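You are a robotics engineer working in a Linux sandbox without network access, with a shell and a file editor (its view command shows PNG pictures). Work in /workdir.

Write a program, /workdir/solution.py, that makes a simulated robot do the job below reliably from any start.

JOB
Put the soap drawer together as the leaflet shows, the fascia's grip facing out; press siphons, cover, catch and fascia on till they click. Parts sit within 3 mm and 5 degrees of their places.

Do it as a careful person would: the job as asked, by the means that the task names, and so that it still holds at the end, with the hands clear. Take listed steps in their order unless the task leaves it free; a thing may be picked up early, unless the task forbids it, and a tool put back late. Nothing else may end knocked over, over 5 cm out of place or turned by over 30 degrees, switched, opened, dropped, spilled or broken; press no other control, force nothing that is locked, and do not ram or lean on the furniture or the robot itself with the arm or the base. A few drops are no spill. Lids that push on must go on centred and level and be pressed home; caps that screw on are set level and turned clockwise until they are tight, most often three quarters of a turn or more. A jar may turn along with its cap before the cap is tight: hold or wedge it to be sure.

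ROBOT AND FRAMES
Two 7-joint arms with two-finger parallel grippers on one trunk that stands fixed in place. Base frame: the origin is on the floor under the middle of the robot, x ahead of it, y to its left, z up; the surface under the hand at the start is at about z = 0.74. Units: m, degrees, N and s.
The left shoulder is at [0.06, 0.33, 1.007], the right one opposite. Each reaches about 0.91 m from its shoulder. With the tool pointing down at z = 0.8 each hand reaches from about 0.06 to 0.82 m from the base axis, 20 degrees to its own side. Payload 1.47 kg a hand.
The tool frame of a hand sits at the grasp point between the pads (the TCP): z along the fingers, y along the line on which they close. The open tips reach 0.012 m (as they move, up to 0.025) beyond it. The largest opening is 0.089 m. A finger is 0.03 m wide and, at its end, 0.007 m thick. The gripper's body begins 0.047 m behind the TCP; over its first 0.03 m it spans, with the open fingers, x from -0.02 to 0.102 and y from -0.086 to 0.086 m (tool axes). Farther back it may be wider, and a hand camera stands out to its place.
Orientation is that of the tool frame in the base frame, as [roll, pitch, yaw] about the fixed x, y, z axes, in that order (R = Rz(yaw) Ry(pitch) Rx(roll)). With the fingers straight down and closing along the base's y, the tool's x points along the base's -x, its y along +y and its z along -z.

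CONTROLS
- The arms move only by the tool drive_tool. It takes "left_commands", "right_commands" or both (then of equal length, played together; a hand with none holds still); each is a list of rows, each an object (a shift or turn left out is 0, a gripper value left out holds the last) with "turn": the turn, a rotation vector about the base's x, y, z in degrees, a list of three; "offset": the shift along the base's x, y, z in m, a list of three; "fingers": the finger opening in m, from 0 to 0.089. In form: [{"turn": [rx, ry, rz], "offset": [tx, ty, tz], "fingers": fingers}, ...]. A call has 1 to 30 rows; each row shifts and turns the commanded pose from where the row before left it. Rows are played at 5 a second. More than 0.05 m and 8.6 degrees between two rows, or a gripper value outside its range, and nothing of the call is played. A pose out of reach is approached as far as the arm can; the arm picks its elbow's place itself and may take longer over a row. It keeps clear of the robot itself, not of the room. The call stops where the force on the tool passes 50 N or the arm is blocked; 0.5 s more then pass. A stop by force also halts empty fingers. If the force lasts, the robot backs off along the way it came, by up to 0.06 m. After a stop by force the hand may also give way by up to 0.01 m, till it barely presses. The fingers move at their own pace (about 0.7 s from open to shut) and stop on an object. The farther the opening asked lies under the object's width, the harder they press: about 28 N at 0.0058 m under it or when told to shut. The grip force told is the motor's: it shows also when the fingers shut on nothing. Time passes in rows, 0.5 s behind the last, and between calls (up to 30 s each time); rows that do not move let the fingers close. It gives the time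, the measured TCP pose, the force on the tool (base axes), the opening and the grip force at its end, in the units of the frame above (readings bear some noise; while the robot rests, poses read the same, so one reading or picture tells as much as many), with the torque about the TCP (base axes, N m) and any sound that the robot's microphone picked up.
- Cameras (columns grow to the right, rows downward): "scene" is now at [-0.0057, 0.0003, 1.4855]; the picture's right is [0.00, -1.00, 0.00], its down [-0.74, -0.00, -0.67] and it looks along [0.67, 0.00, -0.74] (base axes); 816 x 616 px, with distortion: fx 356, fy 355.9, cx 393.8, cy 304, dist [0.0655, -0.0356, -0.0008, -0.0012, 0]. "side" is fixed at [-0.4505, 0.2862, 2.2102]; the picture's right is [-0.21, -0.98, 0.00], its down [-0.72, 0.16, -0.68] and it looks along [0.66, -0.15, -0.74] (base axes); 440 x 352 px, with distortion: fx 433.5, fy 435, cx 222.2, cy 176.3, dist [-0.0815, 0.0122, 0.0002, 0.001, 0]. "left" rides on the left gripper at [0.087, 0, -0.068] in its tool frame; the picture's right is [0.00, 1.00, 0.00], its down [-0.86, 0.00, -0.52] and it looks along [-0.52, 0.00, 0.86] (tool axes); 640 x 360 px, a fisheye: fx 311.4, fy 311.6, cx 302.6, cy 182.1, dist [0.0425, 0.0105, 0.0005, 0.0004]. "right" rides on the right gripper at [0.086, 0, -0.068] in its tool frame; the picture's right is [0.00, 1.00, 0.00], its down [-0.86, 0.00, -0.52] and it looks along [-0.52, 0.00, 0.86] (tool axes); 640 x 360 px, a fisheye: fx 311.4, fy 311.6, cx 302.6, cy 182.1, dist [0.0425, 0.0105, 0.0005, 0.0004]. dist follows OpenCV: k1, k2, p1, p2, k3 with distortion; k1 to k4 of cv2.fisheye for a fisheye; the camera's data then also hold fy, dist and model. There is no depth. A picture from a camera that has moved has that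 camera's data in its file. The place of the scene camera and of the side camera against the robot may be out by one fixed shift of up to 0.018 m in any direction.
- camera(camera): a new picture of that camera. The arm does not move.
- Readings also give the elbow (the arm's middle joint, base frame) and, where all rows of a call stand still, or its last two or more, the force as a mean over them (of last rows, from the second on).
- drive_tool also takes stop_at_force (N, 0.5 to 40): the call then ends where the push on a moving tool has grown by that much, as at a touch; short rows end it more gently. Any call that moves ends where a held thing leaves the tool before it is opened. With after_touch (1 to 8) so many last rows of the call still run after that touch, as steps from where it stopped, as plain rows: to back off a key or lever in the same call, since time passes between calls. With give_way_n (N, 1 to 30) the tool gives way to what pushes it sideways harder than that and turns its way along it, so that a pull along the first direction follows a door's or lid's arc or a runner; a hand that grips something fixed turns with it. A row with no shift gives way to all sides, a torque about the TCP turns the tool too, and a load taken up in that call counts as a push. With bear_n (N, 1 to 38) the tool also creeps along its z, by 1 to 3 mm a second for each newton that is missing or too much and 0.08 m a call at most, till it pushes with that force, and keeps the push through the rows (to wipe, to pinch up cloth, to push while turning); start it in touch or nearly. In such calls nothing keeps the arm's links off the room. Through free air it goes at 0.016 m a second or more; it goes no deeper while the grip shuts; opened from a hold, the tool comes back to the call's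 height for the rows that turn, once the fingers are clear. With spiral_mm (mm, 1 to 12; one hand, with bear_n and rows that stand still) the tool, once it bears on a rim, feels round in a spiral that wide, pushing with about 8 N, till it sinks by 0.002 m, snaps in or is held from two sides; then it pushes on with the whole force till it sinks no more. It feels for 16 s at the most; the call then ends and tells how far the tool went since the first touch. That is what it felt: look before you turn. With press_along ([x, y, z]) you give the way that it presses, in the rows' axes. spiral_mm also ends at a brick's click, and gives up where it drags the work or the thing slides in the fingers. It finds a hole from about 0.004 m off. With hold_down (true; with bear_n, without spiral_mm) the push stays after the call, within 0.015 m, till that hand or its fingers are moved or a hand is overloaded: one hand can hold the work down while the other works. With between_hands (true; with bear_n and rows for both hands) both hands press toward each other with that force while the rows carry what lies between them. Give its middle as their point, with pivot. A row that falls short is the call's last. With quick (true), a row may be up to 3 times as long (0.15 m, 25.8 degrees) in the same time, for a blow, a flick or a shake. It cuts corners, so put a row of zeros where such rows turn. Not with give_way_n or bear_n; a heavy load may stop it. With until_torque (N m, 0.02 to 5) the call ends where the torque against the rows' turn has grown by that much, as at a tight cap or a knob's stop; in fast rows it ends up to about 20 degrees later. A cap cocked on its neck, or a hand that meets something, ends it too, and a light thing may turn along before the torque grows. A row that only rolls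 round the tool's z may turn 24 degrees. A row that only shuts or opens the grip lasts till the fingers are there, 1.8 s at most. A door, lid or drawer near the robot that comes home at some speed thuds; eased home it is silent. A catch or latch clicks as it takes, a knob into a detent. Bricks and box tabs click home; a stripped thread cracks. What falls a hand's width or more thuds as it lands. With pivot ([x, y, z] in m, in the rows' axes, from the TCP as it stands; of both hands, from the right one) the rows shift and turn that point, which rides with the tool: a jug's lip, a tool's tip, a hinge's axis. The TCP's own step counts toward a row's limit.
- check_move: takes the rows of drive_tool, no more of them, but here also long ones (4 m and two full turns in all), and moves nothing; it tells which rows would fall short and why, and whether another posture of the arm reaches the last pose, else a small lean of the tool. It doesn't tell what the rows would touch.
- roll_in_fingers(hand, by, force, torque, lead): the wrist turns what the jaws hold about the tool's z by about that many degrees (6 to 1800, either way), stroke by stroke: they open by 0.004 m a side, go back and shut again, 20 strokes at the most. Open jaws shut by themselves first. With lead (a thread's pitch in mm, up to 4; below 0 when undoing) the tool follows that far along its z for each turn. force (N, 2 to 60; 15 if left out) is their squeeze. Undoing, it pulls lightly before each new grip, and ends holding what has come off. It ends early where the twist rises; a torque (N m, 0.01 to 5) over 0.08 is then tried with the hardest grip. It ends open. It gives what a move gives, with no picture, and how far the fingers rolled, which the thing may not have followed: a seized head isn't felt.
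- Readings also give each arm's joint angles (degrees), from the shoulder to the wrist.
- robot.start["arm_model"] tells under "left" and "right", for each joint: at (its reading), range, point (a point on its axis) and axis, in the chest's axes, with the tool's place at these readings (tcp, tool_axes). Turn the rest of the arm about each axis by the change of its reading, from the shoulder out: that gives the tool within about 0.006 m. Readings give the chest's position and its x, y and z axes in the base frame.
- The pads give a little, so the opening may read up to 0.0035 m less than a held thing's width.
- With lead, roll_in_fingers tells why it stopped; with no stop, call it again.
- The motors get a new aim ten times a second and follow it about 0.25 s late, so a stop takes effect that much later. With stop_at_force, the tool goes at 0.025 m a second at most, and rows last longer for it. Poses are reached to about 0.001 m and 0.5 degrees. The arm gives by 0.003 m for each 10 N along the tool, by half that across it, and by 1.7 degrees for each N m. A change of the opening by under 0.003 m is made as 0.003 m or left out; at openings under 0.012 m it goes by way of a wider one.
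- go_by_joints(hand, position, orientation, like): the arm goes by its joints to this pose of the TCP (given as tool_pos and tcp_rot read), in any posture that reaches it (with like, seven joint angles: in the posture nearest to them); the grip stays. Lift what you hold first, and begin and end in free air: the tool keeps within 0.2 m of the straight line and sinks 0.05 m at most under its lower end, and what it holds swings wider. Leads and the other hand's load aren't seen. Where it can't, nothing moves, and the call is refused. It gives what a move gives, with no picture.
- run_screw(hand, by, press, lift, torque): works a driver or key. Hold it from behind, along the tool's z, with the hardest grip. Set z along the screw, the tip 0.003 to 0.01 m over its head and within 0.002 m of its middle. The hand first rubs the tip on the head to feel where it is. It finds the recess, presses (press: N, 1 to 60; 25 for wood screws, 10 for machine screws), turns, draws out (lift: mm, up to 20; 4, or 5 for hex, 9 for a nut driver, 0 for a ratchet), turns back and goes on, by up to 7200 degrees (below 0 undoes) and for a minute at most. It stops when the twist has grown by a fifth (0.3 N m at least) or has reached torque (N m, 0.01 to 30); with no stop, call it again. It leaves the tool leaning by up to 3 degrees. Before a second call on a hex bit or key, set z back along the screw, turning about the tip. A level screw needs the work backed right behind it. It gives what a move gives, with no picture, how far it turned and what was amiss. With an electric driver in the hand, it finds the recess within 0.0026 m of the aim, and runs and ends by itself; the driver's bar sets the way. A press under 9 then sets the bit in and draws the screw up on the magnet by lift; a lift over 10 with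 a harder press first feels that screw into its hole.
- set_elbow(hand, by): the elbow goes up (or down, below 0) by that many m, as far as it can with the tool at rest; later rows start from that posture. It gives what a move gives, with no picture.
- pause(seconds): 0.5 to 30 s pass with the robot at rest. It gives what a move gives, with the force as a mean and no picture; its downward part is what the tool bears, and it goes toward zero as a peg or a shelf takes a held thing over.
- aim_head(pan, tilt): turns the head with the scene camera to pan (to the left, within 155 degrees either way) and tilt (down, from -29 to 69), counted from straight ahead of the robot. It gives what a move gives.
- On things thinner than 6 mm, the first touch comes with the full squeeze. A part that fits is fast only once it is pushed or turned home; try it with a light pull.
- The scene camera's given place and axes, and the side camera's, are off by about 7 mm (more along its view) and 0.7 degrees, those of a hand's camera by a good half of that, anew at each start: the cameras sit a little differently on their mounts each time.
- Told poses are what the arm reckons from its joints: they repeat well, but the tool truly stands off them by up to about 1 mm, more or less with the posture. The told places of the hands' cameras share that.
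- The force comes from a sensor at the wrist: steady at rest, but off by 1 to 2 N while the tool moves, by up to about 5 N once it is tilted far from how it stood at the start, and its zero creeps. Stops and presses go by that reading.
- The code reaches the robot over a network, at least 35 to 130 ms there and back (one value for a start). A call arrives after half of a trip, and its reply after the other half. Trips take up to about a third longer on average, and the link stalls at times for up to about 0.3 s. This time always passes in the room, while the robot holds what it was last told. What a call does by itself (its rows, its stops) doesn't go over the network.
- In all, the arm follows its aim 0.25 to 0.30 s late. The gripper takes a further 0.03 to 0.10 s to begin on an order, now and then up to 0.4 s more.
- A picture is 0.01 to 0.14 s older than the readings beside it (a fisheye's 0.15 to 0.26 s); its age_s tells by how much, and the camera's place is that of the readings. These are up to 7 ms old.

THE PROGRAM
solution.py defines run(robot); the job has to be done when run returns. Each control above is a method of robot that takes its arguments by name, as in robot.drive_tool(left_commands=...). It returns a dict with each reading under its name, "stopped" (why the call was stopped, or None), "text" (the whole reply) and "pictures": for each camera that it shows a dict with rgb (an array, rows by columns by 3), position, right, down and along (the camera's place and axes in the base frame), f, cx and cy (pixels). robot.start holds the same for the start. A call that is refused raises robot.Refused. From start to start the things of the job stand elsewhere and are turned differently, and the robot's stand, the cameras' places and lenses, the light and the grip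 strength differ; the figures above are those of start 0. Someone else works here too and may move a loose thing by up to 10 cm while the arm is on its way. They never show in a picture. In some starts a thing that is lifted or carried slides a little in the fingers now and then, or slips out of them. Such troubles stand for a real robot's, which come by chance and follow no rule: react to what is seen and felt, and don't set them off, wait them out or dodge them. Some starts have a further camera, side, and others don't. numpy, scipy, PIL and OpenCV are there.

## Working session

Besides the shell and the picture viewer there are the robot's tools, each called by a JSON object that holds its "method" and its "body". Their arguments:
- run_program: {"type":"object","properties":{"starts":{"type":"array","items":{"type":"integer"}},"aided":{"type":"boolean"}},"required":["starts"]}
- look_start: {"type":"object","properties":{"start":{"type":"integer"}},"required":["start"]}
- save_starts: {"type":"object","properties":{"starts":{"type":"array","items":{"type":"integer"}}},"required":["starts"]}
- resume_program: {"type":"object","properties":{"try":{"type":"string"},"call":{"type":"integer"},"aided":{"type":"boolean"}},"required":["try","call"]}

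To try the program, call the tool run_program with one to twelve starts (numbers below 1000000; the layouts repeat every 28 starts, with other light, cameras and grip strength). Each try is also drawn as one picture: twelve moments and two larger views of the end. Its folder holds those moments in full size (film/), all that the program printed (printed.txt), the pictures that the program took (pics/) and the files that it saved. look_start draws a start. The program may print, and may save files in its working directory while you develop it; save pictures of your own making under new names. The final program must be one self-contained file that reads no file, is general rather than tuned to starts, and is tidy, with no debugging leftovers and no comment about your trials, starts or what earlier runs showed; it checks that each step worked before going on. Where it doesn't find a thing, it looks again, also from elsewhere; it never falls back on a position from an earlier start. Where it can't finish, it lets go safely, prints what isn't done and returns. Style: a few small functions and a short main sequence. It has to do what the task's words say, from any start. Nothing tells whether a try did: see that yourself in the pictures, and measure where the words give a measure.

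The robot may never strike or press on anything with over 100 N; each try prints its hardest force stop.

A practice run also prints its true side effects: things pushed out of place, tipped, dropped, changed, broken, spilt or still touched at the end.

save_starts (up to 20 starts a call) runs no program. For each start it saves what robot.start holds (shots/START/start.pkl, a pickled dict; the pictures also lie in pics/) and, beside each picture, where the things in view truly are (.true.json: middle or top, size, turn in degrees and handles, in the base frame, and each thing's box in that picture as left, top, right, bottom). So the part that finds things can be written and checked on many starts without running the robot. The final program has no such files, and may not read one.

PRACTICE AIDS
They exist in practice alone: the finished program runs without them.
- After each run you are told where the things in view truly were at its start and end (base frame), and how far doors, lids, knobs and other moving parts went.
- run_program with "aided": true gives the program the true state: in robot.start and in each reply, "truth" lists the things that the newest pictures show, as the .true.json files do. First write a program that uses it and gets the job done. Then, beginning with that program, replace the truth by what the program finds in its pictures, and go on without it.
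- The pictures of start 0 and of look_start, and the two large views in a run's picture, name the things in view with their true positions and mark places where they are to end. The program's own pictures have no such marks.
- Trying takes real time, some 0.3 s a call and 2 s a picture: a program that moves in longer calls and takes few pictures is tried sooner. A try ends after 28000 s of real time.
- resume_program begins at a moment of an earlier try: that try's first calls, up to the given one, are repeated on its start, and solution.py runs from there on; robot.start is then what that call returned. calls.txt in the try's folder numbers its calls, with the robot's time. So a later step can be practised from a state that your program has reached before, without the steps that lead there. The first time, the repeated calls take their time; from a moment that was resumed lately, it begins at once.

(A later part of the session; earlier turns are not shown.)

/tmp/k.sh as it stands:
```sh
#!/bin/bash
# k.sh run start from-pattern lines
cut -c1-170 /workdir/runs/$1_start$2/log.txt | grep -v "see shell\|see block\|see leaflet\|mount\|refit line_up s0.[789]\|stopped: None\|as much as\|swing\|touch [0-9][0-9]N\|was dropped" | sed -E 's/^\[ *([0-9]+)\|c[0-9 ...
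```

```bash
cd /workdir; cat src/d_arm.py src/e_travel.py; cat dev/dbg.py dev/off.py
```

```text
# ---------------------------------------------------------------- arms

TABLE = 740.0
OPEN = 88.0
CAMERA = (87, 0, -68)


def tip_depth(opening):
    """How far the finger tips reach beyond the TCP; they swing on 55 mm links."""
    return np.sqrt(55 ** 2 - (opening / 2 - 9) ** 2) - 30


def finger_solids(opening):
    tip, inner = tip_depth(opening), opening / 2
    return [solid * (1, side, 1) for side in (-1, 1)
            for solid in (box(33, (inner - 1, inner + 15), (tip - 45, tip + 1.5)),
                          box(33, (inner - 3, inner + 27), (-90, tip - 39)))]


def hand_balls(opening):
    """Balls (x, y, z, radius) in the tool frame that cover fingers, links, body and camera."""
    tip, inner = tip_depth(opening), opening / 2
    half = [(x, inner + y, tip - z, 0) for x in (-15, -7.5, 0, 7.5, 15)
            for y, z in ((0, 0), (7, 0), (13, 11), (0, 22), (13, 25), (14, 38))]
    half += [(0, inner + 12, tip - 47, 14), (0, inner + 27, tip - 57, 12), (0, inner + 40, tip - 68, 12),
             (0, 27, -70, 30), (0, 17, -120, 38)]
    middle = [(0, 0, -70, 30), (0, 0, -170, 42), (0, 0, -215, 50), (0, 0, -260, 50),
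              (-45, 0, -100, 24), (90, 0, -82, 21), (58, 0, -105, 10)]
    return np.vstack([half, np.multiply(half, (1, -1, 1, 1)), middle])


def rows_between(a, b, pace):
    """Drive rows for the straight way from pose a to pose b, at `pace` mm a row at most."""
    offset, spin = difference(a, b)
    count = max(1, int(np.ceil(max(norm(offset) / pace, norm(spin) / 8.4))))
    return [{"offset": (offset / count / 1000).tolist(), "turn": (spin / count).tolist()}] * count


class Arm:
    """One arm: its kinematics, its latest readings and its plain moves."""

    def __init__(self, robot, side, readings):
        self.robot, self.side, self.readings = robot, side, readings
        model = robot.start["arm_model"][side]
        chest = np.eye(4)
        chest[:3, :3] = np.transpose(robot.start["chest axes"])
        chest[:3, 3] = np.multiply(robot.start["chest position"], 1000) - (0, 0, TABLE)
        self.zero, self.limits = np.array(model["at"]), np.array(model["range"])
        self.points = apply(chest, np.multiply(model["point"], 1000))
        self.axes = unit(np.array(model["axis"]) @ chest[:3, :3].T)
        self.flange = chest @ shift(*np.multiply(model["tcp"], 1000))
        self.flange[:3, :3] = chest[:3, :3] @ np.transpose(model["tool_axes"])
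        self.shoulder = self.points[0]
        self.table = TABLE
        self.mount = np.eye(4)
        self.table_colour = None
        self.held = None
        self.heard = ""

    @property
    def pose(self):
        pose = shift(*np.multiply(self.readings[self.side + "_tool_pos"], 1000) - (0, 0, self.table))
        pose[:3, :3] = Rotation.from_euler("xyz", self.readings[self.side + "_tcp_rot"], degrees=True).as_matrix()
        return pose

    @property
    def joints(self):
        return np.array(self.readings[self.side + "_joint angles"])

    @property
    def opening(self):
        return self.readings[self.side + "_width"] * 1000

    @property
    def force(self):
        return np.array(self.readings[self.side + "_wrist_force"])

    def forward(self, joints):
        """The tool poses and the joints' points and axes for rows of joint angles."""
        chain = np.tile(np.eye(4), (len(joints), 1, 1))
        points, axes = [], []
        for point, axis, angles in zip(self.points, self.axes, (joints - self.zero).T):
            points.append(chain[:, :3, :3] @ point + chain[:, :3, 3])
            axes.append(chain[:, :3, :3] @ axis)
            chain[:, :3, :3] = chain[:, :3, :3] @ Rotation.from_rotvec(np.outer(angles, axis), degrees=True).as_matrix()
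            chain[:, :3, 3] = points[-1] - chain[:, :3, :3] @ point
        return chain @ self.flange, np.stack(points, 1), np.stack(axes, 1)

    def postures(self, poses):
        """Elbow-up joint angles for the poses, and the strain of each (infinite out of reach)."""
        out = poses[:, :3, 3] - 150 * poses[:, :3, 2] - self.shoulder
        joints = np.tile([0.0, 20, 0, 100, 0, 70, 0], (len(poses), 1))
        joints[:, 0] = np.degrees(np.arctan2(out[:, 1], out[:, 0])) * self.axes[0, 2]
        reached, _, axes = self.forward(joints)
        sine = (np.cross(reached[:, :3, 0], poses[:, :3, 0]) * axes[:, 6]).sum(1)
        joints[:, 6] = np.degrees(np.arctan2(sine, (reached[:, :3, 0] * poses[:, :3, 0]).sum(1)))
        for step in range(30):
            reached, points, axes = self.forward(joints)
            offset, spin = difference(reached, poses)
            error = np.hstack([offset / 5, spin])
            jacobian = np.dstack([np.radians(np.cross(axes, reached[:, None, :3, 3] - points)) / 5, axes])
            ease = -joints * (0, 0, 0.3, 0, 0.08, 0, 0)
            ease[:, 6] = np.clip(joints[:, 6], -145, 145) - joints[:, 6]
            ease *= step < 24
            error_left = error - np.einsum("nji,nj->ni", jacobian, ease)
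            gram = np.swapaxes(jacobian, 1, 2) @ jacobian + 1e-3 * np.eye(6)
            change = ease + (jacobian @ np.linalg.solve(gram, error_left[..., None]))[..., 0]
            joints += change / np.maximum(1, abs(change).max(1, keepdims=True) / 20)
            joints[:, 3] = np.maximum(joints[:, 3], 38)
            joints[:, 6] = (joints[:, 6] + 180) % 360 - 180
        margin = np.minimum(joints - self.limits[:, 0], self.limits[:, 1] - joints).min(1)
        strain = (np.maximum(0, 70 - joints[:, 3]) / 20) ** 2 + (np.maximum(0, 35 - margin) / 20) ** 2
        strain += (np.maximum(0, 25 - joints[:, 5]) / 40) ** 2 + (joints[:, 4] / 120) ** 2
        wrist, half_span = points[:, 5, :2], abs(self.shoulder[1])
        from_trunk = np.hypot(wrist[:, 0] - self.shoulder[0], np.maximum(0, abs(wrist[:, 1]) - half_span))
        strain += (np.maximum(0, 260 - norm(wrist - self.shoulder[:2], axis=1)) / 50) ** 2
        strain += (np.maximum(0, 220 - from_trunk) / 35) ** 2
        strain += self.crossing(poses[:, :3, 3])
        return joints, np.where((norm(error, axis=1) < 0.2) & (margin > 10), strain, np.inf)

    def crossing(self, points):
        """The strain of reaching far over to the other arm's side."""
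        return (np.maximum(0, -np.sign(self.shoulder[1]) * points[..., 1] - 130) / 70) ** 2

    def link_balls(self, joints):
        """Centres of the balls, 55 mm in radius, that cover forearm and wrist."""
        points = self.forward(joints)[1]
        elbow, wrist, last = points[:, 3], points[:, 5], points[:, 6]
        return np.stack([elbow, (elbow + wrist) / 2, (elbow + 4 * wrist) / 5, wrist, (wrist + last) / 2], 1)

    def call(self, control, **arguments):
        try:
            reply = getattr(self.robot, control)(**arguments)
        except self.robot.Refused as refusal:
            raise Failed(f"the {self.side} arm's {control} was refused: {refusal}")
        self.readings.update(reply)
        self.heard += " ".join(line for line in reply["text"].splitlines() if "heard" in line)
        if "left the tool" in (reply.get("stopped") or "") and self.held:
            name, self.held = self.held.name, None
            raise Failed(f"the {name} slipped out of the fingers")
        return reply

    def can_follow(self, poses):
        """Asks the robot whether the tool gets through these poses in straight lines."""
        steps = [difference(a, b) for a, b in zip([self.pose, *poses], poses)]
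        rows = [{"offset": (offset / 1000).tolist(), "turn": spin.tolist()} for offset, spin in steps]
        try:
            return "fall short" not in self.robot.check_move(**{self.side + "_commands": rows})["text"]
        except self.robot.Refused:
            return False

    def play(self, rows, **options):
        """Plays drive rows; returns why they were stopped, if they were."""
        for first in range(0, len(rows), 30):
            reply = self.call("drive_tool", **{self.side + "_commands": rows[first:first + 30]}, **options)
            if reply["stopped"]:
                return reply["stopped"]
        return None

    def move(self, *poses, pace=30, opening=None, **options):
        """Goes through the poses in straight lines, and makes sure of having arrived."""
        rows = [row for a, b in zip([self.pose, *poses], poses) for row in rows_between(a, b, pace)]
        if opening is not None:
            rows[0] = {**rows[0], "fingers": opening / 1000}
        stopped = self.play(rows + [{"offset": [0, 0, 0]}] * 2 * (pace > 10), **options)
        distance, angle = apart(self.pose, poses[-1])
        if stopped or distance > 5 or angle > 2.5:
            raise Failed(f"the {self.side} hand did not arrive: {stopped or 'it fell short'}")

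    def swing(self, pose, joints):
        """Goes to the pose by the joints, in the posture nearest to the given one."""
        self.call("go_by_joints", hand=self.side, like=joints.tolist(),
                  position=((pose[:3, 3] + (0, 0, self.table)) / 1000).tolist(),
                  orientation=Rotation.from_matrix(pose[:3, :3]).as_euler("xyz", degrees=True).tolist())

    def grip(self, opening):
        self.play([{"fingers": float(np.clip(opening, 0, OPEN)) / 1000}])

    def snap(self):
        self.call("pause", seconds=0.5)
        shot = Shot(self, self.call("camera", camera=self.side)["pictures"][self.side])
        if self.table_colour is None:
            self.table_colour = table_colour(shot)
        return shot


# ---------------------------------------------------------------- getting about

AREA = (270, -640, 1030, 640)
WALL = bounds(UPRIGHT, [box((1040, 1100), 3000, (0, 1000))])
HOVER = 55.0


class Bench:
    """Both arms, and what is known about the things on the table."""

    def __init__(self, robot):
        readings = dict(robot.start)
        self.arms = [Arm(robot, side, readings) for side in ("left", "right")]
        self.poses = {}         # of the things that rest on the table
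        self.seated = {}        # of the parts that are in, counted from the shell
        self.sure = set()       # the things of which it is known which way round they lie
        self.doubtful = set()   # the seated parts that are yet to be looked at
        self.unclicked = []     # the seated parts that gave no click even when pressed from above
        self.shunned = []       # tool poses that led to trouble
        self.carrier = None     # the arm and the grasp of the latest grip
        self.misses = 0         # how many picks in a row came to nothing
        self.upset = False      # whether the latest step failed

    def other(self, arm):
        return self.arms[arm is self.arms[0]]

    def in_shell(self, name, pose):
        """Whether a part at this pose has its middle in or over the shell."""
        column = bounds(self.poses["shell"], [box(170, 220, 400)]) if KINDS[name].seat else []
        return gap(KINDS[name].centre(pose), column) < 0

    def boxes(self, *leave_out, margin=0.0):
        inside = {name: self.poses["shell"] @ seat for name, seat in self.seated.items() if "shell" in self.poses}
        return [one for name, pose in {**self.poses, **inside}.items() if name not in leave_out
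                for one in bounds(pose, KINDS[name].bulk, margin)]


def room(tools, balls, boxes):
    """For each tool pose, the least distance from the balls to the table and the boxes."""
    centres = apply(tools, balls[:, :3])
    return (np.minimum(gap(centres, boxes), centres[..., 2]) - balls[:, 3]).min(-1)


def load_balls(arm, opening):
    """The balls that cover the hand and what it holds."""
    if not arm.held:
        return hand_balls(opening)
    points = apply(arm.held.hold, skin(KINDS[arm.held.name].bulk, 22))
    return np.vstack([hand_balls(arm.opening), np.pad(points, ((0, 0), (0, 1)))])


def arm_boxes(arm):
    """The room that an arm takes up as it stands."""
    links = [one for centre in arm.link_balls(arm.joints[None])[0] for one in bounds(shift(*centre), [box(100, 100, 100)])]
    hand = [box(70, 170, (-85, -30)), box((-62, 105), 100, (-280, -60)), *finger_solids(arm.opening)]
    return links + bounds(arm.pose, hand)


def ease(bench, arm, tools, opening, boxes, ways=()):
    """The cost of each tool pose for the arm: infinite if it is out of reach or in the way of something.

    Each of the ways is a function that gives further poses which have to be fit as well.
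    """
    balls = hand_balls(opening)
    balls[balls[:, 3] > 0, 3] += 4
    cost = np.where(room(tools, balls, []) > 0.8, 0.0, np.inf)
    cost[norm(tools[:, :3, 3] - 230 * tools[:, :3, 2] - arm.shoulder, axis=1) > 730] = np.inf
    for poses in (tools, *(way(tools) for way in ways)):
        live = np.flatnonzero(np.isfinite(cost))
        free = room(poses[live], balls, boxes + WALL) if len(live) else np.zeros(0)
        cost[live] += np.where(free > 0, 0.3 * ramp(free, 12, 0), np.inf)
        live = np.flatnonzero(np.isfinite(cost))
        if len(live):
            joints, strain = arm.postures(poses[live])
            strain[gap(arm.link_balls(joints), boxes + WALL).min(1) < 65] = np.inf
            cost[live] += (strain + abs(joints - arm.joints).max(1) / 500) / (1 + len(ways))
    for pose in bench.shunned:
        distance, angle = apart(tools, pose)
        cost += 2 * ((distance < 40) & (angle < 20))
    return cost


def backed(tools, distance=HOVER):
    return tools @ shift(z=-distance)


def lifted(tools, height=HOVER):
    return shift(z=height) @ tools


def line(a, b, spacing=15):
    """Poses along the straight way from a to b, without a."""
    offset, spin = difference(a, b)
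    count = 1 + int(max(norm(offset) / spacing, norm(spin) / 8))
    return [shift(*a[:3, 3] + k / count * offset) @ turn(*k / count * spin) @ shift(*-a[:3, 3]) @ a
            for k in range(1, count + 1)]


def raised(arm, pose, balls, height):
    """The pose lifted till all is that high, and drawn in if the reach asks for it; with its joints."""
    pose = lifted(pose, max(0, height - room(pose, balls, [])))
    inward = unit((arm.shoulder - pose[:3, 3]) * (1, 1, 0))
    poses = np.array([shift(*pull * inward) @ pose for pull in (0, 20, 50, 100)])
    joints, strain = arm.postures(poses)
    best = np.argmin(strain + (0, 2, 4, 6))
    return (poses[best], joints[best]) if np.isfinite(strain[best]) else (None, None)


def routes(bench, arm, goal, opening, floor):
    """Clear ways to the goal, the lowest first: up, across by the joints, and down."""
    start, balls = arm.pose, load_balls(arm, opening)
    boxes = bench.boxes() + WALL + arm_boxes(bench.other(arm))
    least = min(12, room(start, balls, boxes) - 2, max(0, room(goal, balls, boxes) - 2))
    nearby = norm(goal[:2, 3] - start[:2, 3]) < 90
    for height in [0] * int(nearby) + [floor + more for more in (0, 40, 80, 140, 220)]:
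        (first, begin), (last, end) = (raised(arm, pose, balls, height) for pose in (start, goal))
        if first is None or last is None:
            continue
        begin[6] += 360 * np.round((arm.joints[6] - begin[6]) / 360)
        joints = np.linspace(begin, end, 2 + int(abs(end - begin).max() / 15))
        way = [first, *arm.forward(joints)[0][1:-1], last, goal]
        dense = np.array([pose for a, b in zip([start, *way], way) for pose in line(a, b)])
        if room(dense, balls, boxes).min() > least and gap(arm.link_balls(joints), boxes).min() > 55:
            yield [pose for before, pose in zip([start, *way], way) if max(apart(before, pose)) > 0.01] or [goal]


def home(arm):
    return shift(420, np.copysign(590, arm.shoulder[1]), 240) @ turn(z=180) @ DOWN


def follow(arm, ways, opening=None, then=()):
    """Takes the first of the ways that the arm can go, with the poses after it; tells if there was one."""
    for way in ways:
        if len(way) + len(then) <= 30 and arm.can_follow([*way, *then]):
            arm.move(*way, pace=25 if arm.held else 45, opening=opening)
            return True
    return False


def raise_elbow(arm):
    """Brings the elbow back up, as planning takes it to be; tells whether it is."""
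    if abs(arm.joints[2]) > 35 and arm.joints[1] > 0:
        arm.call("set_elbow", hand=arm.side, by=0.2)
    return abs(arm.joints[2]) < 65


def travel(bench, arm, goal, opening=None, floor=85, then=()):
    """Takes the hand to the goal, if need be by way of its home, where it may change its posture."""
    near = apart(arm.pose, goal)[0] < 30
    if near or raise_elbow(arm) or arm.held:
        if follow(arm, routes(bench, arm, goal, opening or arm.opening, floor), opening, then):
            return
    go_home(bench, arm)
    if not follow(arm, routes(bench, arm, goal, opening or arm.opening, floor), opening, then):
        bench.shunned += [goal, *then]
        raise Failed(f"the {arm.side} hand finds no clear way")


def go_home(bench, arm):
    """Takes the hand to its home; where no straight way leads there, it rises and swings over by the joints."""
    goal = home(arm)
    raise_elbow(arm)
    if not follow(arm, routes(bench, arm, goal, arm.opening, 130)):
        inward = unit((arm.shoulder - arm.pose[:3, 3]) * (1, 1, 0))
        high = lifted(arm.pose, max(0, 220 - room(arm.pose, load_balls(arm, OPEN), [])))
        plumb = shift(*high[:2, 3], 240) @ turn(z=heading_of(high[:3, 1]) - 90) @ DOWN
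        ways = ([lifted(arm.pose, 30), shift(*pull * inward) @ pose] for pull in (0, 60, 120, -60) for pose in (plumb, high))
        if not follow(arm, ways):
            raise Failed(f"the {arm.side} hand finds no way home")
    elif raise_elbow(arm):
        return
    arm.swing(goal, arm.postures(goal[None])[0][0])


def park(bench, arm):
    if apart(arm.pose, home(arm))[0] > 20:
        go_home(bench, arm)


# ---- development wrapper
import pickle as _pk, time as _tm, traceback as _tb, inspect as _in
np.set_printoptions(precision=1,suppress=True,linewidth=170)
_LOG=[]; _T0=_tm.time(); _STATE={'calls':0}; _OUT=[]
_TN={'shell':'soap drawer shell','gate':'liquid gate','divider':'prewash divider','cover':'softener cover','catch':'release catch','fascia':'drawer fascia','block':'slotted block'}
def dbg(*a):
    b=_STATE.get('bench'); r=b.arms[0].readings if b else {}
    line=' '.join(['[%3.0f|c%d|p%d]'%(r.get('clock',0),_STATE['calls'],len(_LOG)-1)]+[('%.2f'%x if isinstance(x,(float,np.floating)) else str(x)) for x in a])
    with open('log.txt','a') as f: f.write(line+'\n')
def pz(T):
    return '(%.1f %.1f %.1f | %.1f %.1f %.1f)'%(*T[:3,3],*Rotation.from_matrix(T[:3,:3]).as_euler('zyx',degrees=True)[::-1])
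def _lean(T): return np.degrees(np.arccos(min(1,-T[2,2])))
def _show(m): return m and '%s c%.1f lean %.0f>%.0f w%.0f g%.1f at(%.0f,%.0f)'%(m.arm.side[0],m.cost,_lean(m.grasp.tool),_lean(m.target@inv(m.grasp.hold)),m.grasp.width,m.grasp.cost,*m.target[:2,3])
def _truth(name):
    for o in _STATE.get('truth') or []:
        if o['name']==_TN.get(name,name): return 'true(%.0f %.0f %.0f y%.0f t%.0f)'%(*(np.array(o['centre'])*1000-(0,0,740)),o['yaw'],o['tilt'])
    return ''
def _wrap(name,before=None,after=None,owner=None):
    f=getattr(owner,name) if owner else globals().get(name)
    if f is None: return
    def g(*a,**k):
        s=before(*a,**k) if before else None
        r=f(*a,**k)
        if after: after(r,s,*a,**k)
        return r
    setattr(owner,name,g) if owner else globals().__setitem__(name,g)
def _bench(r,s,self,robot): _STATE['bench']=self
_wrap('__init__',after=_bench,owner=Bench)
def _shot(r,s,self,arm,picture):
    b=_STATE['bench']; self.index=len(_LOG)
    tag=[f.function for f in _in.stack(0)[1:12] if f.function not in('g','_shot','snap','__init__','look')][0]
    _LOG.append(dict(tag=tag,cam=arm.side,pic=picture,mount=arm.mount.copy(),table=arm.table,colour=arm.table_colour,poses=dict(b.poses),seated=dict(b.seated),
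        held=arm.held and (arm.held.name,arm.held.hold.copy()),truth=arm.readings.get('truth'),state={k:v for k,v in arm.readings.items() if k not in('pictures','arm_model','text','truth')}))
_wrap('__init__',after=_shot,owner=Shot)
def _call(r,s,self,control,**k):
    _STATE['calls']+=1
    if r.get('truth'): _STATE['truth']=r['truth']
    with open('replies.txt','a') as f: f.write('#%d %s %s %s\n%s\n'%(_STATE['calls'],self.side,control,{a:(b if 'commands' not in a else len(b)) for a,b in k.items()},r['text']))
    snd=[l for l in r['text'].splitlines() if 'sound' in l or 'heard' in l or 'microphone' in l]
    if r.get('stopped') and 'as much as was asked' not in r['stopped'] or snd: dbg('   ',self.side,control,'stopped:',str(r.get('stopped'))[:110],snd or '')
_wrap('call',after=_call,owner=Arm)
def _cf(r,s,self,poses):
    _STATE['calls']+=1
    if not r: dbg('    cannot follow',self.side,pz(poses[-1]),self.joints)
_wrap('can_follow',after=_cf,owner=Arm)
def _upd(r,s,bench,name,shots,area,anyhow=False):
    dbg('  see'+' ANY'*bool(anyhow),name,' | '.join('s%.2f/%.2f t%.0f'%(o.support,o.score,np.degrees(np.arccos(np.clip(o.pose[2,2],-1,1)))) for o in r[:4]),r and '(%.1f %.1f %.0f) y%.0f'%(*KINDS[name].centre(r[0].pose),np.degrees(np.arctan2(r[0].pose[1,0],r[0].pose[0,0]))),'sure' if name in bench.sure else '',_truth(name))
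_wrap('update',after=_upd)
_wrap('fit_mount',after=lambda r,s,bench,arm,shots,rough: dbg('mount',arm.side,r,len(shots),pz(arm.mount),'table %.2f'%arm.table,pz(bench.poses['shell']),'sup',_STATE['support']))
def _fit(r,s,*a): _STATE['support']=r[1]
_wrap('fit',after=_fit)
def _hold(r,s,arm,shot):
    k=KINDS[arm.held.name]; c=k.centre(arm.pose@r); tl=np.degrees(np.arccos(min(1,(arm.pose@r)[2,2]))); _STATE['hold']=r
    dbg('  hold',arm.held.name,'w%.1f'%arm.opening,'s',_STATE['sup'],'d',k.centre(r)-k.centre(arm.held.hold),difference(arm.held.hold,r)[1],'est(%.0f %.0f %.0f t%.0f)'%(*c,tl),_truth(arm.held.name))
_wrap('seen_hold',after=_hold)
def _ref(r,s,kind,shots,pose,boxes,spread=None,*a):
    _STATE['sup']=r[1]
    f=_in.stack(0)[2].function
    if f in('line_up','sits','hand_over'): dbg('  refit',f,'s%.2f'%r[1],*difference(pose,r[0]))
    elif f=='seen_hold' and r[1]<0.25: dbg('  poor hold s%.2f'%r[1])
_wrap('refine',after=_ref)
_wrap('line_up',after=lambda r,s,b,arm,seat,h: _STATE.__setitem__('goal',b.poses['shell']@seat@inv(r)))
_wrap('sits',after=lambda r,s,b,n: dbg('SITS',n,r,_truth(n),_truth('shell')))
def _touch(r,s,arm,goal,force,*a):
    if r or force>7: dbg('  touch %.0fN'%force,r,'z %.1f'%arm.pose[2,3],'from goal %s'%(arm.pose[:3,3]-_STATE['goal'][:3,3]) if 'goal' in _STATE and norm(arm.pose[:2,3]-_STATE['goal'][:2,3])<20 else 'left %.1f'%(arm.pose[2,3]-goal[2,3]),'SNAP'*('snap' in arm.heard))
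_wrap('touch',after=_touch)
_wrap('tip_out',before=lambda b,arm,g,way: dbg('TIP',arm.side,pz(g.tool),pz(way[0]),pz(way[-1])))
_wrap('locate',after=lambda r,s,b,n: r or dbg('LOCATE failed',n,n in b.poses,_truth(n)))
_wrap('survey',before=lambda b,h=90: dbg('SURVEY',h))
_wrap('swing',before=lambda self,*a: dbg('  swing',self.side,self.joints),owner=Arm)
_wrap('press_on_top',after=lambda r,*a: dbg('TOP PRESS',r))
_wrap('carry_out',before=lambda b,m: dbg('MOVE',m.grasp.name,_show(m)))
_wrap('insert',before=lambda b,m: dbg('INSERT',m.grasp.name,_show(m)),after=lambda r,s,b,m: (_STATE.get('truth') and m.arm.snap(),dbg('DONE',m.grasp.name,'DOUBT'*(m.grasp.name in b.doubtful),_truth(m.grasp.name),_truth('shell'))))
_wrap('hand_over',before=lambda b,u,d: dbg('HAND',_show(u),'/',_show(d)))
_wrap('drag',before=lambda b,n,arm,tool,pulls: dbg('DRAG',n,arm.side,pz(tool),*[p[:2,3] for p in pulls]))
def _failed(r,s,self,*a): dbg('!! Failed:',*a,*([pz(x.pose) for x in _STATE['bench'].arms] if 'slipped' in a[0] else []))
_wrap('__init__',after=_failed,owner=Failed)
_run=run
def run(robot):
    try: _run(robot)
    except BaseException as e:
        dbg('CRASH',_tb.format_exc()); print('CRASH',repr(e))
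    finally:
        dbg('seated',list(_STATE['bench'].seated))
        dbg('END real %.0f cpu %.0f'%(_tm.time()-_T0,_tm.process_time()))
        _pk.dump(_LOG,open('log.pkl','wb'))
"""offline harness"""
import glob,pickle,sys,time,json
_src=''.join(open(f).read() for f in sorted(glob.glob('/workdir/src/[a-z]_*.py')))
open('/tmp/all_src.py','w').write(_src)
exec(compile(_src,'/tmp/all_src.py','exec'))
np.set_printoptions(precision=2,suppress=True,linewidth=170)
def pz(T):
    return '(%.1f %.1f %.1f | %.1f %.1f %.1f)'%(*T[:3,3],*Rotation.from_matrix(T[:3,:3]).as_euler('xyz',degrees=True))
class FakeRobot:
    class Refused(Exception): pass
    def __init__(s,start): s.start=start
def start_of(n): return pickle.load(open(f'/workdir/shots/{n%28}/start.pkl','rb'))
def truth_of(n):
    t={}
    for f in glob.glob(f'/workdir/shots/{n%28}/pics/*.true.json'):
        j=json.load(open(f))
        for o in (j if isinstance(j,list) else j.get('things',j)): t[o['name']]=o
    return t
TN={'shell':'soap drawer shell','gate':'liquid gate','divider':'prewash divider','blue siphon':'blue siphon','green siphon':'green siphon','cover':'softener cover','catch':'release catch','fascia':'drawer fascia','block':'slotted block'}
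def load(run):
    run=run if '/' in run else '/workdir/runs/'+run
    L=pickle.load(open(run+'/log.pkl','rb'))
    n=int(run.split('start')[-1])
    rb=FakeRobot(start_of(n)); shots=[]; col={}
    for v in L:
        a=Arm(rb,v['cam'],v['state'])
        if 'mount' in v: a.mount=v['mount']; a.table=v['table']
        s=Shot(a,v['pic']); s.tag=v.get('tag'); s.log=v
        if v.get('colour') is not None: a.table_colour=v['colour']
        else: a.table_colour=col.setdefault(v['cam'],table_colour(s))
        shots.append(s)
    return shots
def start_shots(n):
    st=start_of(n); rb=FakeRobot(st); out=[]
    for side in('left','right'):
        a=Arm(rb,side,st); s=Shot(a,st['pictures'][side]); a.table_colour=table_colour(s); out.append(s)
    return out
def mont(ims,cols,out='/tmp/a.png',sc=1):
    ims=[i if i.ndim==3 else np.dstack([i]*3) for i in ims]
    ims=[cv2.resize(i,None,fx=sc,fy=sc,interpolation=cv2.INTER_CUBIC) if sc!=1 else i for i in ims]
    h=max(i.shape[0] for i in ims); w=max(i.shape[1] for i in ims)
    rows=-(-len(ims)//cols)
    M=np.zeros((h*rows,w*cols,3),np.uint8)
    for k,i in enumerate(ims):
        M[k//cols*h:k//cols*h+i.shape[0],k%cols*w:k%cols*w+i.shape[1]]=np.clip(i,0,255)
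    cv2.imwrite(out,M[...,::-1])
def draw(shot,items,sc=1,crop=None,boxes=()):
    im=cv2.resize(shot.rgb,None,fx=sc,fy=sc,interpolation=cv2.INTER_CUBIC); px=[]
    for kind,pose in items:
        m=measure(shot,kind,pose,boxes,3)
        if m is None: continue
        for p,c in zip(m[1],m[4]):
            cv2.circle(im,tuple(np.int32(np.round(((p+0.5)*sc-0.5)*16))),12,(255,255*float(c),0),-1,cv2.LINE_8,4)
        px.append(m[1])
    if crop and px:
        c=(np.vstack(px).min(0)+np.vstack(px).max(0))/2*sc
        x,y=np.clip(c-np.array(crop)/2,0,np.array(im.shape[1::-1])-crop).astype(int)
        im=im[y:y+crop[1],x:x+crop[0]]
    return im
def rectified(shot,area,cell,z=0):
    x,y=np.meshgrid(np.arange(area[0],area[2],cell),np.arange(area[1],area[3],cell))
    p=shot.project(np.stack([x.ravel(),y.ravel(),0*x.ravel()+z],1)).reshape(*x.shape,2).astype(np.float32)
    return cv2.remap(shot.rgb,p[...,0],p[...,1],cv2.INTER_LINEAR)
def true_pose(name,truth):
    o=[o for o in truth or [] if o['name']==TN.get(name)]
    if not o: return None
    o=o[0]; k=KINDS[name]; x,y,z=np.array(o['centre'])*1000-(0,0,740); yaw=o['yaw']
    if name=='shell': return shift(x,y)@turn(z=yaw)@shift(0,12,0)
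    if name=='block': return shift(x,y)@turn(z=yaw+90)
    if name in PLATES: return shift(x,y,4)@turn(z=yaw) if o['tilt']<5 and abs(z-38)<2 else None
    if o['tilt']<3 and abs(z-k.middle[2])<2: return k.resting(UPRIGHT,x,y,yaw)
    if abs(o['tilt']-88)<4 and z<14: return k.resting(k.rests[0],x,y,yaw+90*('siphon' in name))
```

```bash
cd /workdir; /tmp/k.sh 015 100 "DROPPED fascia" 70
```

```text
1410 p100 DROPPED fascia (662.6 -80.3 165.2 | -179.9 -0.2 90.6)
1441 p103 see fascia s0.94/0.94 t0 | s0.94/0.94 t0 (721.6 12.8 36) y105 true(720 11 36 y105 t180)
1453 p104 see fascia s0.63/0.63 t0 (722.0 10.8 36) y105 sure true(720 11 36 y105 t180)
1453 p104 INSERT fascia l c1.6 lean 35>35 w22 g0.9 at(679,-79)
1468 p105 !! Failed: the fascia slipped out of the fingers (715.9 -5.4 169.6 | 145.3 6.4 80.2) (420.2 -590.3 240.7 | -179.8 0.1 -0.0)
1490 p108 see fascia s0.84/0.84 t0 (728.8 8.3 36) y115 sure true(728 6 36 y115 t180)
1504 p109 see fascia s0.60/0.90 t0 (728.1 7.9 36) y114 sure true(728 6 36 y115 t180)
1504 p109 INSERT fascia l c1.6 lean 35>35 w22 g0.9 at(679,-81)
1516 p110 !! Failed: the fascia slipped out of the fingers (728.8 6.0 109.2 | 147.8 14.1 69.5) (420.2 -589.7 240.2 | 179.9 -0.3 -0.4)
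1538 p113 see fascia s0.86/0.86 t0 (729.6 8.0 36) y116 sure true(729 5 36 y116 t180)
1551 p114 see fascia s0.54/0.84 t0 (728.8 7.8 36) y116 sure true(729 5 36 y116 t180)
1551 p114 INSERT fascia l c1.6 lean 35>35 w22 g0.9 at(679,-81)
1568 p116 hold fascia w21.8 s 0.69 d [ 0.7 0.3 -0.5] [0. 0.4 0.1] est(679 -81 98 t0) true(678 -82 97 y85 t180)
1572 p116 touch 7N True z 125.2 from goal [ 0.7 -0.7 36.3] 
1576 p117 hold fascia w21.8 s 0.70 d [ 0.4 0.2 -0.4] [ 0.1 0.4 -0. ] est(680 -83 98 t0) true(678 -83 97 y85 t179)
1580 p117 touch 7N True z 127.7 from goal [ 0.7 1.3 38.3] 
1584 p118 hold fascia w21.8 s 0.69 d [ 0.7 0.2 -0.5] [0.1 0.3 0. ] est(679 -82 98 t0) true(677 -82 98 y84 t179)
1587 p118 touch 7N True z 124.6 from goal [ 0.4 -2. 35.7] 
1591 p119 hold fascia w21.8 s 0.70 d [ 0.9 0.2 -0.6] [0. 0.4 0. ] est(679 -81 98 t0) true(678 -81 98 y84 t179)
1595 p119 touch 7N True z 127.9 from goal [-1.5 0.2 39.1] 
1598 p120 hold fascia w21.8 s 0.70 d [ 0.6 0.3 -0.5] [0.1 0.4 0.1] est(678 -81 98 t1) true(677 -81 97 y85 t179)
1602 p120 touch 7N True z 124.4 from goal [ 1.6 -1. 35.3] 
1606 p121 hold fascia w21.8 s 0.69 d [ 0.9 -0.1 -0.6] [ 0. 0.4 -0.1] est(677 -81 98 t1) true(676 -81 97 y85 t179)
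1610 p121 touch 7N True z 127.9 from goal [-0.7 1.7 39.3] 
1614 p122 hold fascia w21.8 s 0.70 d [ 0.7 0. -0.6] [ 0.1 0.5 -0.1] est(676 -81 98 t0) true(675 -81 97 y85 t179)
1618 p122 touch 7N True z 118.0 from goal [ 2.9 1.2 29. ] 
1622 p123 hold fascia w21.8 s 0.69 d [ 0.8 0.2 -0.6] [0. 0.2 0. ] est(676 -80 98 t0) true(674 -80 97 y85 t179)
1625 p123 touch 7N True z 134.1 from goal [-2.5 -1.7 45.1] 
1629 p124 hold fascia w21.8 s 0.70 d [ 1.2 -0. -0.9] [ 0. 0.1 -0. ] est(676 -80 99 t0) true(674 -80 98 y85 t180)
1633 p124 touch 7N True z 118.0 from goal [ 2.7 -2.9 29.5] 
1637 p125 hold fascia w21.8 s 0.69 d [ 0.7 0. -0.5] [ 0. 0.1 -0. ] est(674 -81 98 t0) true(672 -81 97 y85 t180)
1641 p125 touch 7N True z 124.7 from goal [ 1.5 3. 35.6] 
1645 p126 hold fascia w21.8 s 0.69 d [ 0.9 0.1 -0.6] [0. 0.2 0. ] est(673 -81 99 t0) true(672 -81 98 y85 t180)
1649 p126 touch 7N True z 127.9 from goal [-0.2 -3.1 39. ] 
1652 p127 hold fascia w21.8 s 0.70 d [ 0.9 0.2 -0.7] [0.1 0.3 0. ] est(673 -81 98 t0) true(672 -81 97 y85 t180)
1656 p127 touch 7N True z 138.9 from goal [-3.4 0.8 50.1] 
1659 p128 hold fascia w21.8 s 0.70 d [ 0.4 0.3 -0.4] [0. 0.2 0.1] est(673 -81 98 t0) true(672 -81 98 y85 t179)
1663 p128 touch 7N True z 117.8 from goal [ 4.3 0.1 28.7] 
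1665 p128 !! Failed: the fascia does not go into its seat
1674 p128 touch 3N True z 83.8 left 2.8 
1698 p131 see fascia s0.85/0.85 t0 (729.8 6.9 36) y117 sure true(729 4 36 y116 t180)
1711 p132 see fascia s0.60/0.90 t0 (728.9 6.3 36) y117 sure true(729 4 36 y116 t180)
1711 p132 INSERT fascia l c1.5 lean 28>28 w22 g0.7 at(673,-78)
1732 p134 hold fascia w21.8 s 0.62 d [-1.4 0.1 0.7] [ 0.4 -0.2 -0.3] est(673 -79 97 t1) true(672 -78 98 y85 t179)
1736 p134 touch 7N True z 127.4 from goal [ 0.1 -0.8 38.4] 
1740 p135 hold fascia w21.8 s 0.63 d [-1.4 -0. 0.7] [ 0.3 -0.2 -0.3] est(672 -80 97 t0) true(671 -79 98 y85 t180)
1744 p135 touch 7N True z 124.5 from goal [ 0.8 -2.4 35.8] 
1748 p136 hold fascia w21.8 s 0.61 d [-1.2 0.2 0.5] [ 0.3 -0.3 -0.3] est(673 -80 97 t0) true(671 -80 98 y85 t180)
1751 p136 touch 7N True z 124.3 from goal [ 0.2 1.7 35.8] 
1755 p137 hold fascia w21.8 s 0.59 d [-1.3 -0. 0.6] [ 0.4 -0.4 -0.3] est(672 -81 97 t0) true(670 -80 97 y85 t180)
1759 p137 touch 7N True z 124.5 from goal [ 1.8 -0.4 36. ] 
1763 p138 hold fascia w21.8 s 0.59 d [-1.4 0. 0.6] [ 0.5 -0.4 -0.3] est(671 -81 97 t0) true(670 -80 98 y85 t180)
1766 p138 touch 7N True z 135.1 from goal [-1.1 -0.6 46.5] 
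1770 p139 hold fascia w21.8 s 0.65 d [-1.6 0.1 0.4] [ 0.4 -0.3 -0.3] est(670 -79 97 t0) true(668 -79 98 y85 t180)
1774 p139 touch 7N True z 124.2 from goal [ 2.2 -2.6 35.9] 
1778 p140 hold fascia w21.8 s 0.61 d [-1. -0.2 0.6] [ 0.4 -0.2 -0.3] est(670 -80 96 t0) true(669 -79 97 y85 t180)
1781 p140 touch 7N True z 138.4 from goal [-1.2 -1.6 49.8] 
1784 p141 hold fascia w21.8 s 0.61 d [-1.4 -0. 0.5] [ 0.4 -0.2 -0.3] est(670 -79 97 t0) true(668 -78 98 y85 t180)
1788 p141 touch 7N True z 124.3 from goal [ 2.2 1.7 35.9] 
1792 p142 hold fascia w21.8 s 0.61 d [-1.1 -0.1 0.6] [ 0.5 -0.1 -0.2] est(670 -79 96 t0) true(668 -79 97 y85 t180)
1795 p142 touch 7N True z 138.2 from goal [-1.4 1.8 49.8] 
1799 p143 hold fascia w21.8 s 0.60 d [-1.5 -0.1 0.4] [ 0.4 -0.2 -0.2] est(670 -79 96 t0) true(668 -78 97 y85 t180)
1803 p143 touch 7N True z 127.4 from goal [ 0.1 -3.7 39.2] 
1806 p144 hold fascia w21.8 s 0.59 d [-1.1 0.1 0.4] [ 0.4 0.1 -0.2] est(670 -79 97 t0) true(668 -78 97 y85 t180)
1810 p144 touch 7N True z 127.2 from goal [ 0.9 2.6 39. ] 
1814 p145 hold fascia w21.8 s 0.59 d [-1.2 -0.1 0.5] [ 0.4 0. -0.2] est(669 -80 97 t0) true(668 -79 98 y85 t180)
1818 p145 touch 7N True z 123.3 from goal [ 2.7 -1.4 35.1] 
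1822 p146 hold fascia w21.8 s 0.59 d [-1.5 0.1 0.3] [ 0.3 -0.3 -0.2] est(669 -78 96 t0) true(667 -78 97 y86 t180)
1825 p146 touch 7N True z 138.3 from goal [-3.1 0.1 50.4] 
1826 p146 !! Failed: the fascia does not go into its seat
```

```bash
cd /workdir; /tmp/k.sh 015 98 "DROPPED" 60; echo; tail -3 runs/015_start98/log.txt
```

```text
1014 p82 DROPPED gate (619.6 420.4 138.0 | -179.9 0.1 31.3)
1017 p83 DONE gate DOUBT true(621 425 56 y-121 t64) true(556 396 26 y-121 t0)
1020 p84 refit sits s0.09 [ 0.9 -0.7 0.2] [-0.1 -1. 0.8]
1028 p85 refit sits s0.07 [-0.1 -0.4 1.3] [ 0.1 -0.1 -0. ]
1028 p85 SITS gate False true(621 425 56 y-121 t64) true(556 396 26 y-121 t0)
1028 p85 !! Failed: the gate did not end in its seat
1045 p88 see gate [] true(621 425 56 y-121 t64)
1052 p89 see gate [] true(621 425 56 y-121 t64)
1062 p90 see ANY gate s0.70/0.64 t63 (623.6 426.5 55) y59 true(621 425 56 y-121 t64)
1062 p90 MOVE gate l c2.0 lean 27>27 w6 g0.7 at(350,119)
1100 p91 touch 3N True z 67.7 left 3.4 
1107 p92 see gate s0.31/0.31 t63 (354.5 148.2 41) y91 sure true(350 155 29 y178 t90)
1119 p93 see gate [] sure true(350 155 29 y178 t90)
1127 p94 see ANY gate s0.17/0.47 t63 (352.8 147.1 41) y85 true(350 155 29 y178 t90)
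1154 p95 see ANY gate s0.42/0.36 t91 | s0.28/0.22 t4 (350.6 155.7 27) y-33 true(350 155 29 y178 t90)
1154 p95 MOVE gate l c1.5 lean 14>14 w6 g1.1 at(365,119)
1199 p97 see gate s0.51/0.51 t91 (354.6 147.9 30) y-2 sure true(351 147 29 y-154 t90)
1199 p97 MOVE gate l c1.3 lean 14>14 w6 g1.1 at(366,119)
1222 p98 touch 3N True z 51.5 left 3.3 
1227 p99 see gate s0.21/0.21 t90 (331.1 129.0 3) y72 sure true(323 135 3 y-151 t88)
1239 p100 see gate [] sure true(323 135 3 y-151 t88)
1245 p101 see ANY gate s0.65/0.59 t89 (321.1 135.1 2) y-151 true(323 135 3 y-151 t88)
1245 p101 MOVE gate r c1.8 lean 14>14 w28 g0.4 at(319,103)
1282 p102 touch 3N True z 28.8 left 2.5 
1287 p103 see gate s0.77/0.77 t89 (349.8 120.5 3) y120 sure true(350 120 3 y120 t88)
1287 p103 INSERT gate l c2.3 lean 34>55 w28 g0.9 at(620,420)
1305 p104 !! Failed: the fingers missed the gate
1330 p107 see gate s0.78/0.78 t89 (346.1 120.6 3) y129 sure true(347 120 3 y129 t88)
1343 p108 see gate s0.47/0.77 t90 (346.6 120.1 3) y130 sure true(347 120 3 y129 t88)
1343 p108 INSERT gate l c2.4 lean 35>55 w28 g0.9 at(620,420)
1355 p109 !! Failed: the fingers missed the gate
1380 p112 see gate s0.75/0.75 t90 (346.3 120.5 3) y128 sure true(347 120 3 y129 t88)
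1393 p113 see gate s0.46/0.76 t90 (346.9 120.0 3) y129 sure true(347 120 3 y129 t88)
1393 p113 INSERT gate l c2.4 lean 35>55 w28 g0.9 at(620,420)
1405 p114 !! Failed: the fingers missed the gate
1430 p117 see gate s0.73/0.73 t90 (344.1 121.0 3) y134 sure true(345 120 3 y135 t88)
1443 p118 see gate s0.41/0.71 t90 (344.8 120.5 3) y135 sure true(345 120 3 y135 t88)
1443 p118 DRAG gate right (339.5 111.3 28.0 | -158.5 13.1 -150.2) [0. 0.] [-26.7 -42.3]
1460 p118 touch 4N True z 29.0 left 26.0 
1468 p119 see gate s0.71/1.01 t90 (317.7 79.4 3) y135 sure true(318 79 3 y135 t88)
1468 p119 INSERT gate l c2.4 lean 35>55 w28 g0.9 at(620,420)
1487 p120 !! Failed: the fingers missed the gate
1512 p123 see gate s0.72/0.72 t90 (315.1 77.8 3) y143 sure true(316 77 3 y143 t88)
1518 p124 see gate s0.70/1.00 t90 (315.2 77.7 3) y143 sure true(316 77 3 y143 t88)
1518 p124 INSERT gate l c2.4 lean 35>55 w28 g0.9 at(620,420)
1537 p125 !! Failed: the fingers missed the gate
1562 p128 see gate s0.76/0.76 t90 (312.8 71.8 3) y123 sure true(313 71 3 y124 t88)
1568 p129 see gate s0.74/1.04 t90 (312.8 71.8 3) y123 sure true(313 71 3 y124 t88)
1568 p129 INSERT gate l c2.4 lean 35>55 w28 g0.9 at(620,420)
1588 p130 !! Failed: the fingers missed the gate
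1613 p133 see gate s0.79/0.79 t90 (312.6 70.8 3) y122 sure true(313 70 3 y122 t88)
1620 p134 see gate s0.75/1.05 t90 (312.6 70.8 3) y122 sure true(313 70 3 y122 t88)
1620 p134 DRAG gate right (307.5 62.3 28.0 | -158.5 13.0 29.7) [0. 0.] [-26.6 -42.3]
1630 p134 touch 4N True z 29.1 left 26.1 
1638 p135 see gate s0.66/0.96 t90 (287.8 28.8 3) y122 sure true(289 29 3 y122 t88)
1638 p135 INSERT gate l c2.4 lean 35>55 w28 g0.9 at(620,420)
1658 p136 !! Failed: the fingers missed the gate
1687 p139 see gate s0.76/0.76 t90 (286.2 24.5 3) y105 sure true(286 25 3 y105 t88)
1694 p140 see gate s0.71/1.01 t90 (286.1 24.5 3) y105 sure true(286 25 3 y105 t88)
1694 p140 INSERT gate l c2.4 lean 35>55 w28 g0.9 at(620,420)

[2220|c1256|p200] !! Failed: the gate could not be put in place
[2220|c1256|p200] seated ['green siphon', 'blue siphon', 'divider']
[2220|c1256|p200] END real 5730 cpu 461
```

```bash
cd /workdir; ls runs | sed 's/_start.*//' | sort | uniq -c | tr '\n' ' '; echo; for r in 008 009 010 011 012 013 014 015; do for d in runs/${r}_start*; do [ -f $d/log.txt ] && grep "slipped" $d/log.txt | grep Failed | sed -E "s/.*the (.*) slipped.*/\1/" | tr '\n' ',' | sed "s|^|$(basename $d) |"; echo; done; done | grep -v '^$'
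```

```text
      1 003       1 004       1 005       1 006       1 007       3 008       6 009       3 010       8 011      12 012      12 013      12 014      12 015 
011_start28 green siphon,
011_start33 green siphon,gate,
011_start44 green siphon,divider,
011_start52 fascia,
012_start56 catch,
012_start58 green siphon,divider,
012_start60 catch,
012_start77 blue siphon,
013_start62 green siphon,blue siphon,
013_start82 cover,
014_start84 cover,
014_start87 blue siphon,
014_start89 green siphon,
015_start100 blue siphon,fascia,fascia,fascia,fascia,fascia,
015_start102 blue siphon,
015_start103 catch,
015_start104 green siphon,catch,
015_start105 blue siphon,
015_start106 green siphon,green siphon,catch,
015_start96 green siphon,
015_start98 green siphon,blue siphon,
015_start99 green siphon,green siphon,blue siphon,gate,gate,
```

```bash
cd /workdir; /tmp/k.sh 015 99 "DROPPED cover" 40; grep -n "p8[0-2]\]" runs/015_start99/log.txt | cut -c1-200 | tail -12
```

```text
962 p75 DROPPED cover (598.4 21.1 124.0 | 180.0 0.0 -54.9)
984 p78 see cover s0.48/0.48 t180 | s0.44/0.44 t143 | s0.33/0.33 t143 (697.1 -105.9 13) y133 sure true(706 -116 13 y-48 t180)
996 p79 see cover s0.29/0.59 t180 (703.3 -112.6 13) y132 sure true(706 -116 13 y-48 t180)
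1010 p80 see ANY cover s0.50/0.80 t180 (705.7 -115.8 13) y132 true(706 -116 13 y-48 t180)
1010 p80 MOVE cover r c6.1 lean 35>80 w55 g3.9 at(360,-126)
1082 p82 see cover [] true(398 -589 232 y90 t109)
1094 p83 see cover [] true(397 -588 233 y90 t111)
1109 p84 see ANY cover [] true(397 -588 233 y90 t111)
1109 p84 SURVEY 90
1145 p88 see cover [] true(397 -588 233 y90 t111)
1145 p88 see fascia s0.93/0.93 t87 | s0.79/0.79 t0 | s0.79/0.79 t0 (866.1 440.1 13) y-66 true(867 440 11 y-66 t87)
1145 p88 see catch s0.72/0.72 t90 | s0.72/0.72 t90 | s0.70/0.70 t90 | s0.70/0.70 t90 (478.1 -120.3 9) y73 true(479 -119 9 y165 t90)
1182 p89 see cover s0.22/0.22 t180 (290.7 539.2 13) y-0 sure true(397 -588 233 y90 t111)
1190 p90 see cover [] sure true(397 -588 233 y90 t111)
1197 p91 see ANY cover [] sure true(397 -588 233 y90 t111)
1216 p92 see cover [] sure true(397 -588 233 y90 t111)
1224 p93 see cover [] sure true(397 -588 233 y90 t111)
1232 p94 see ANY cover s0.20/0.14 t156 (479.3 -119.7 84) y175 true(397 -588 233 y90 t111)
1256 p95 see ANY cover [] true(397 -588 233 y90 t111)
1256 p95 SURVEY -90
1304 p99 see cover [] true(397 -588 233 y90 t111)
1304 p99 see fascia s0.94/0.94 t87 (867.0 440.2 13) y-66 sure true(867 440 11 y-66 t87)
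1304 p99 see catch s0.65/1.07 t90 (479.0 -118.8 9) y166 sure true(479 -119 9 y165 t90)
1338 p100 see cover [] true(397 -588 233 y90 t111)
1346 p101 see cover [] true(397 -588 233 y90 t111)
1354 p102 see ANY cover [] true(397 -588 233 y90 t111)
1354 p102 LOCATE failed cover False true(397 -588 233 y90 t111)
1354 p102 TIP left (521.2 102.5 49.3 | -139.0 20.6 112.0) (401.2 465.0 67.3 | 139.1 20.7 -112.2) (522.0 255.6 119.8 | -90.0 -30.0 -90.0)
1437 p103 touch 3N True z 55.1 left 8.8 
1444 p104 refit sits s0.04 [-0.3 -0. -0.3] [ 0. -0.5 0. ]
1452 p105 refit sits s0.07 [-0.1 -0. 0.1] [0.3 0.6 0.4]
1452 p105 SITS divider False true(655 52 38 y150 t0) true(604 79 26 y-30 t0)
1452 p105 !! Failed: the divider did not end in its seat
1467 p108 see divider [] true(655 52 38 y150 t0)
1474 p109 see divider [] true(655 52 38 y150 t0)
1487 p110 see ANY divider s0.67/0.61 t63 | s0.67/0.61 t61 | s0.66/0.60 t121 | s0.63/0.57 t61 (784.5 184.1 96) y-39 true(655 52 38 y150 t0)
1513 p111 see ANY divider s0.57/0.51 t50 | s0.41/0.35 t106 (870.1 317.9 40) y-5 true(655 52 38 y150 t0)
1513 p111 MOVE divider l c1.9 lean 41>41 w28 g0.4 at(389,137)
1542 p112 !! Failed: the fingers missed the divider
1562 p115 see divider [] true(655 52 38 y150 t0)
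146:[1010|c518|p80]   see ANY cover s0.50/0.80 t180 (705.7 -115.8 13) y132  true(706 -116 13 y-48 t180)
147:[1010|c518|p80] MOVE cover r c6.1 lean 35>80 w55 g3.9 at(360,-126)
148:[1082|c541|p82]   see cover  []  true(398 -589 232 y90 t109)
149:[1093|c545|p82]     right drive_tool stopped: None ['heard: thud, thud, thud']
```

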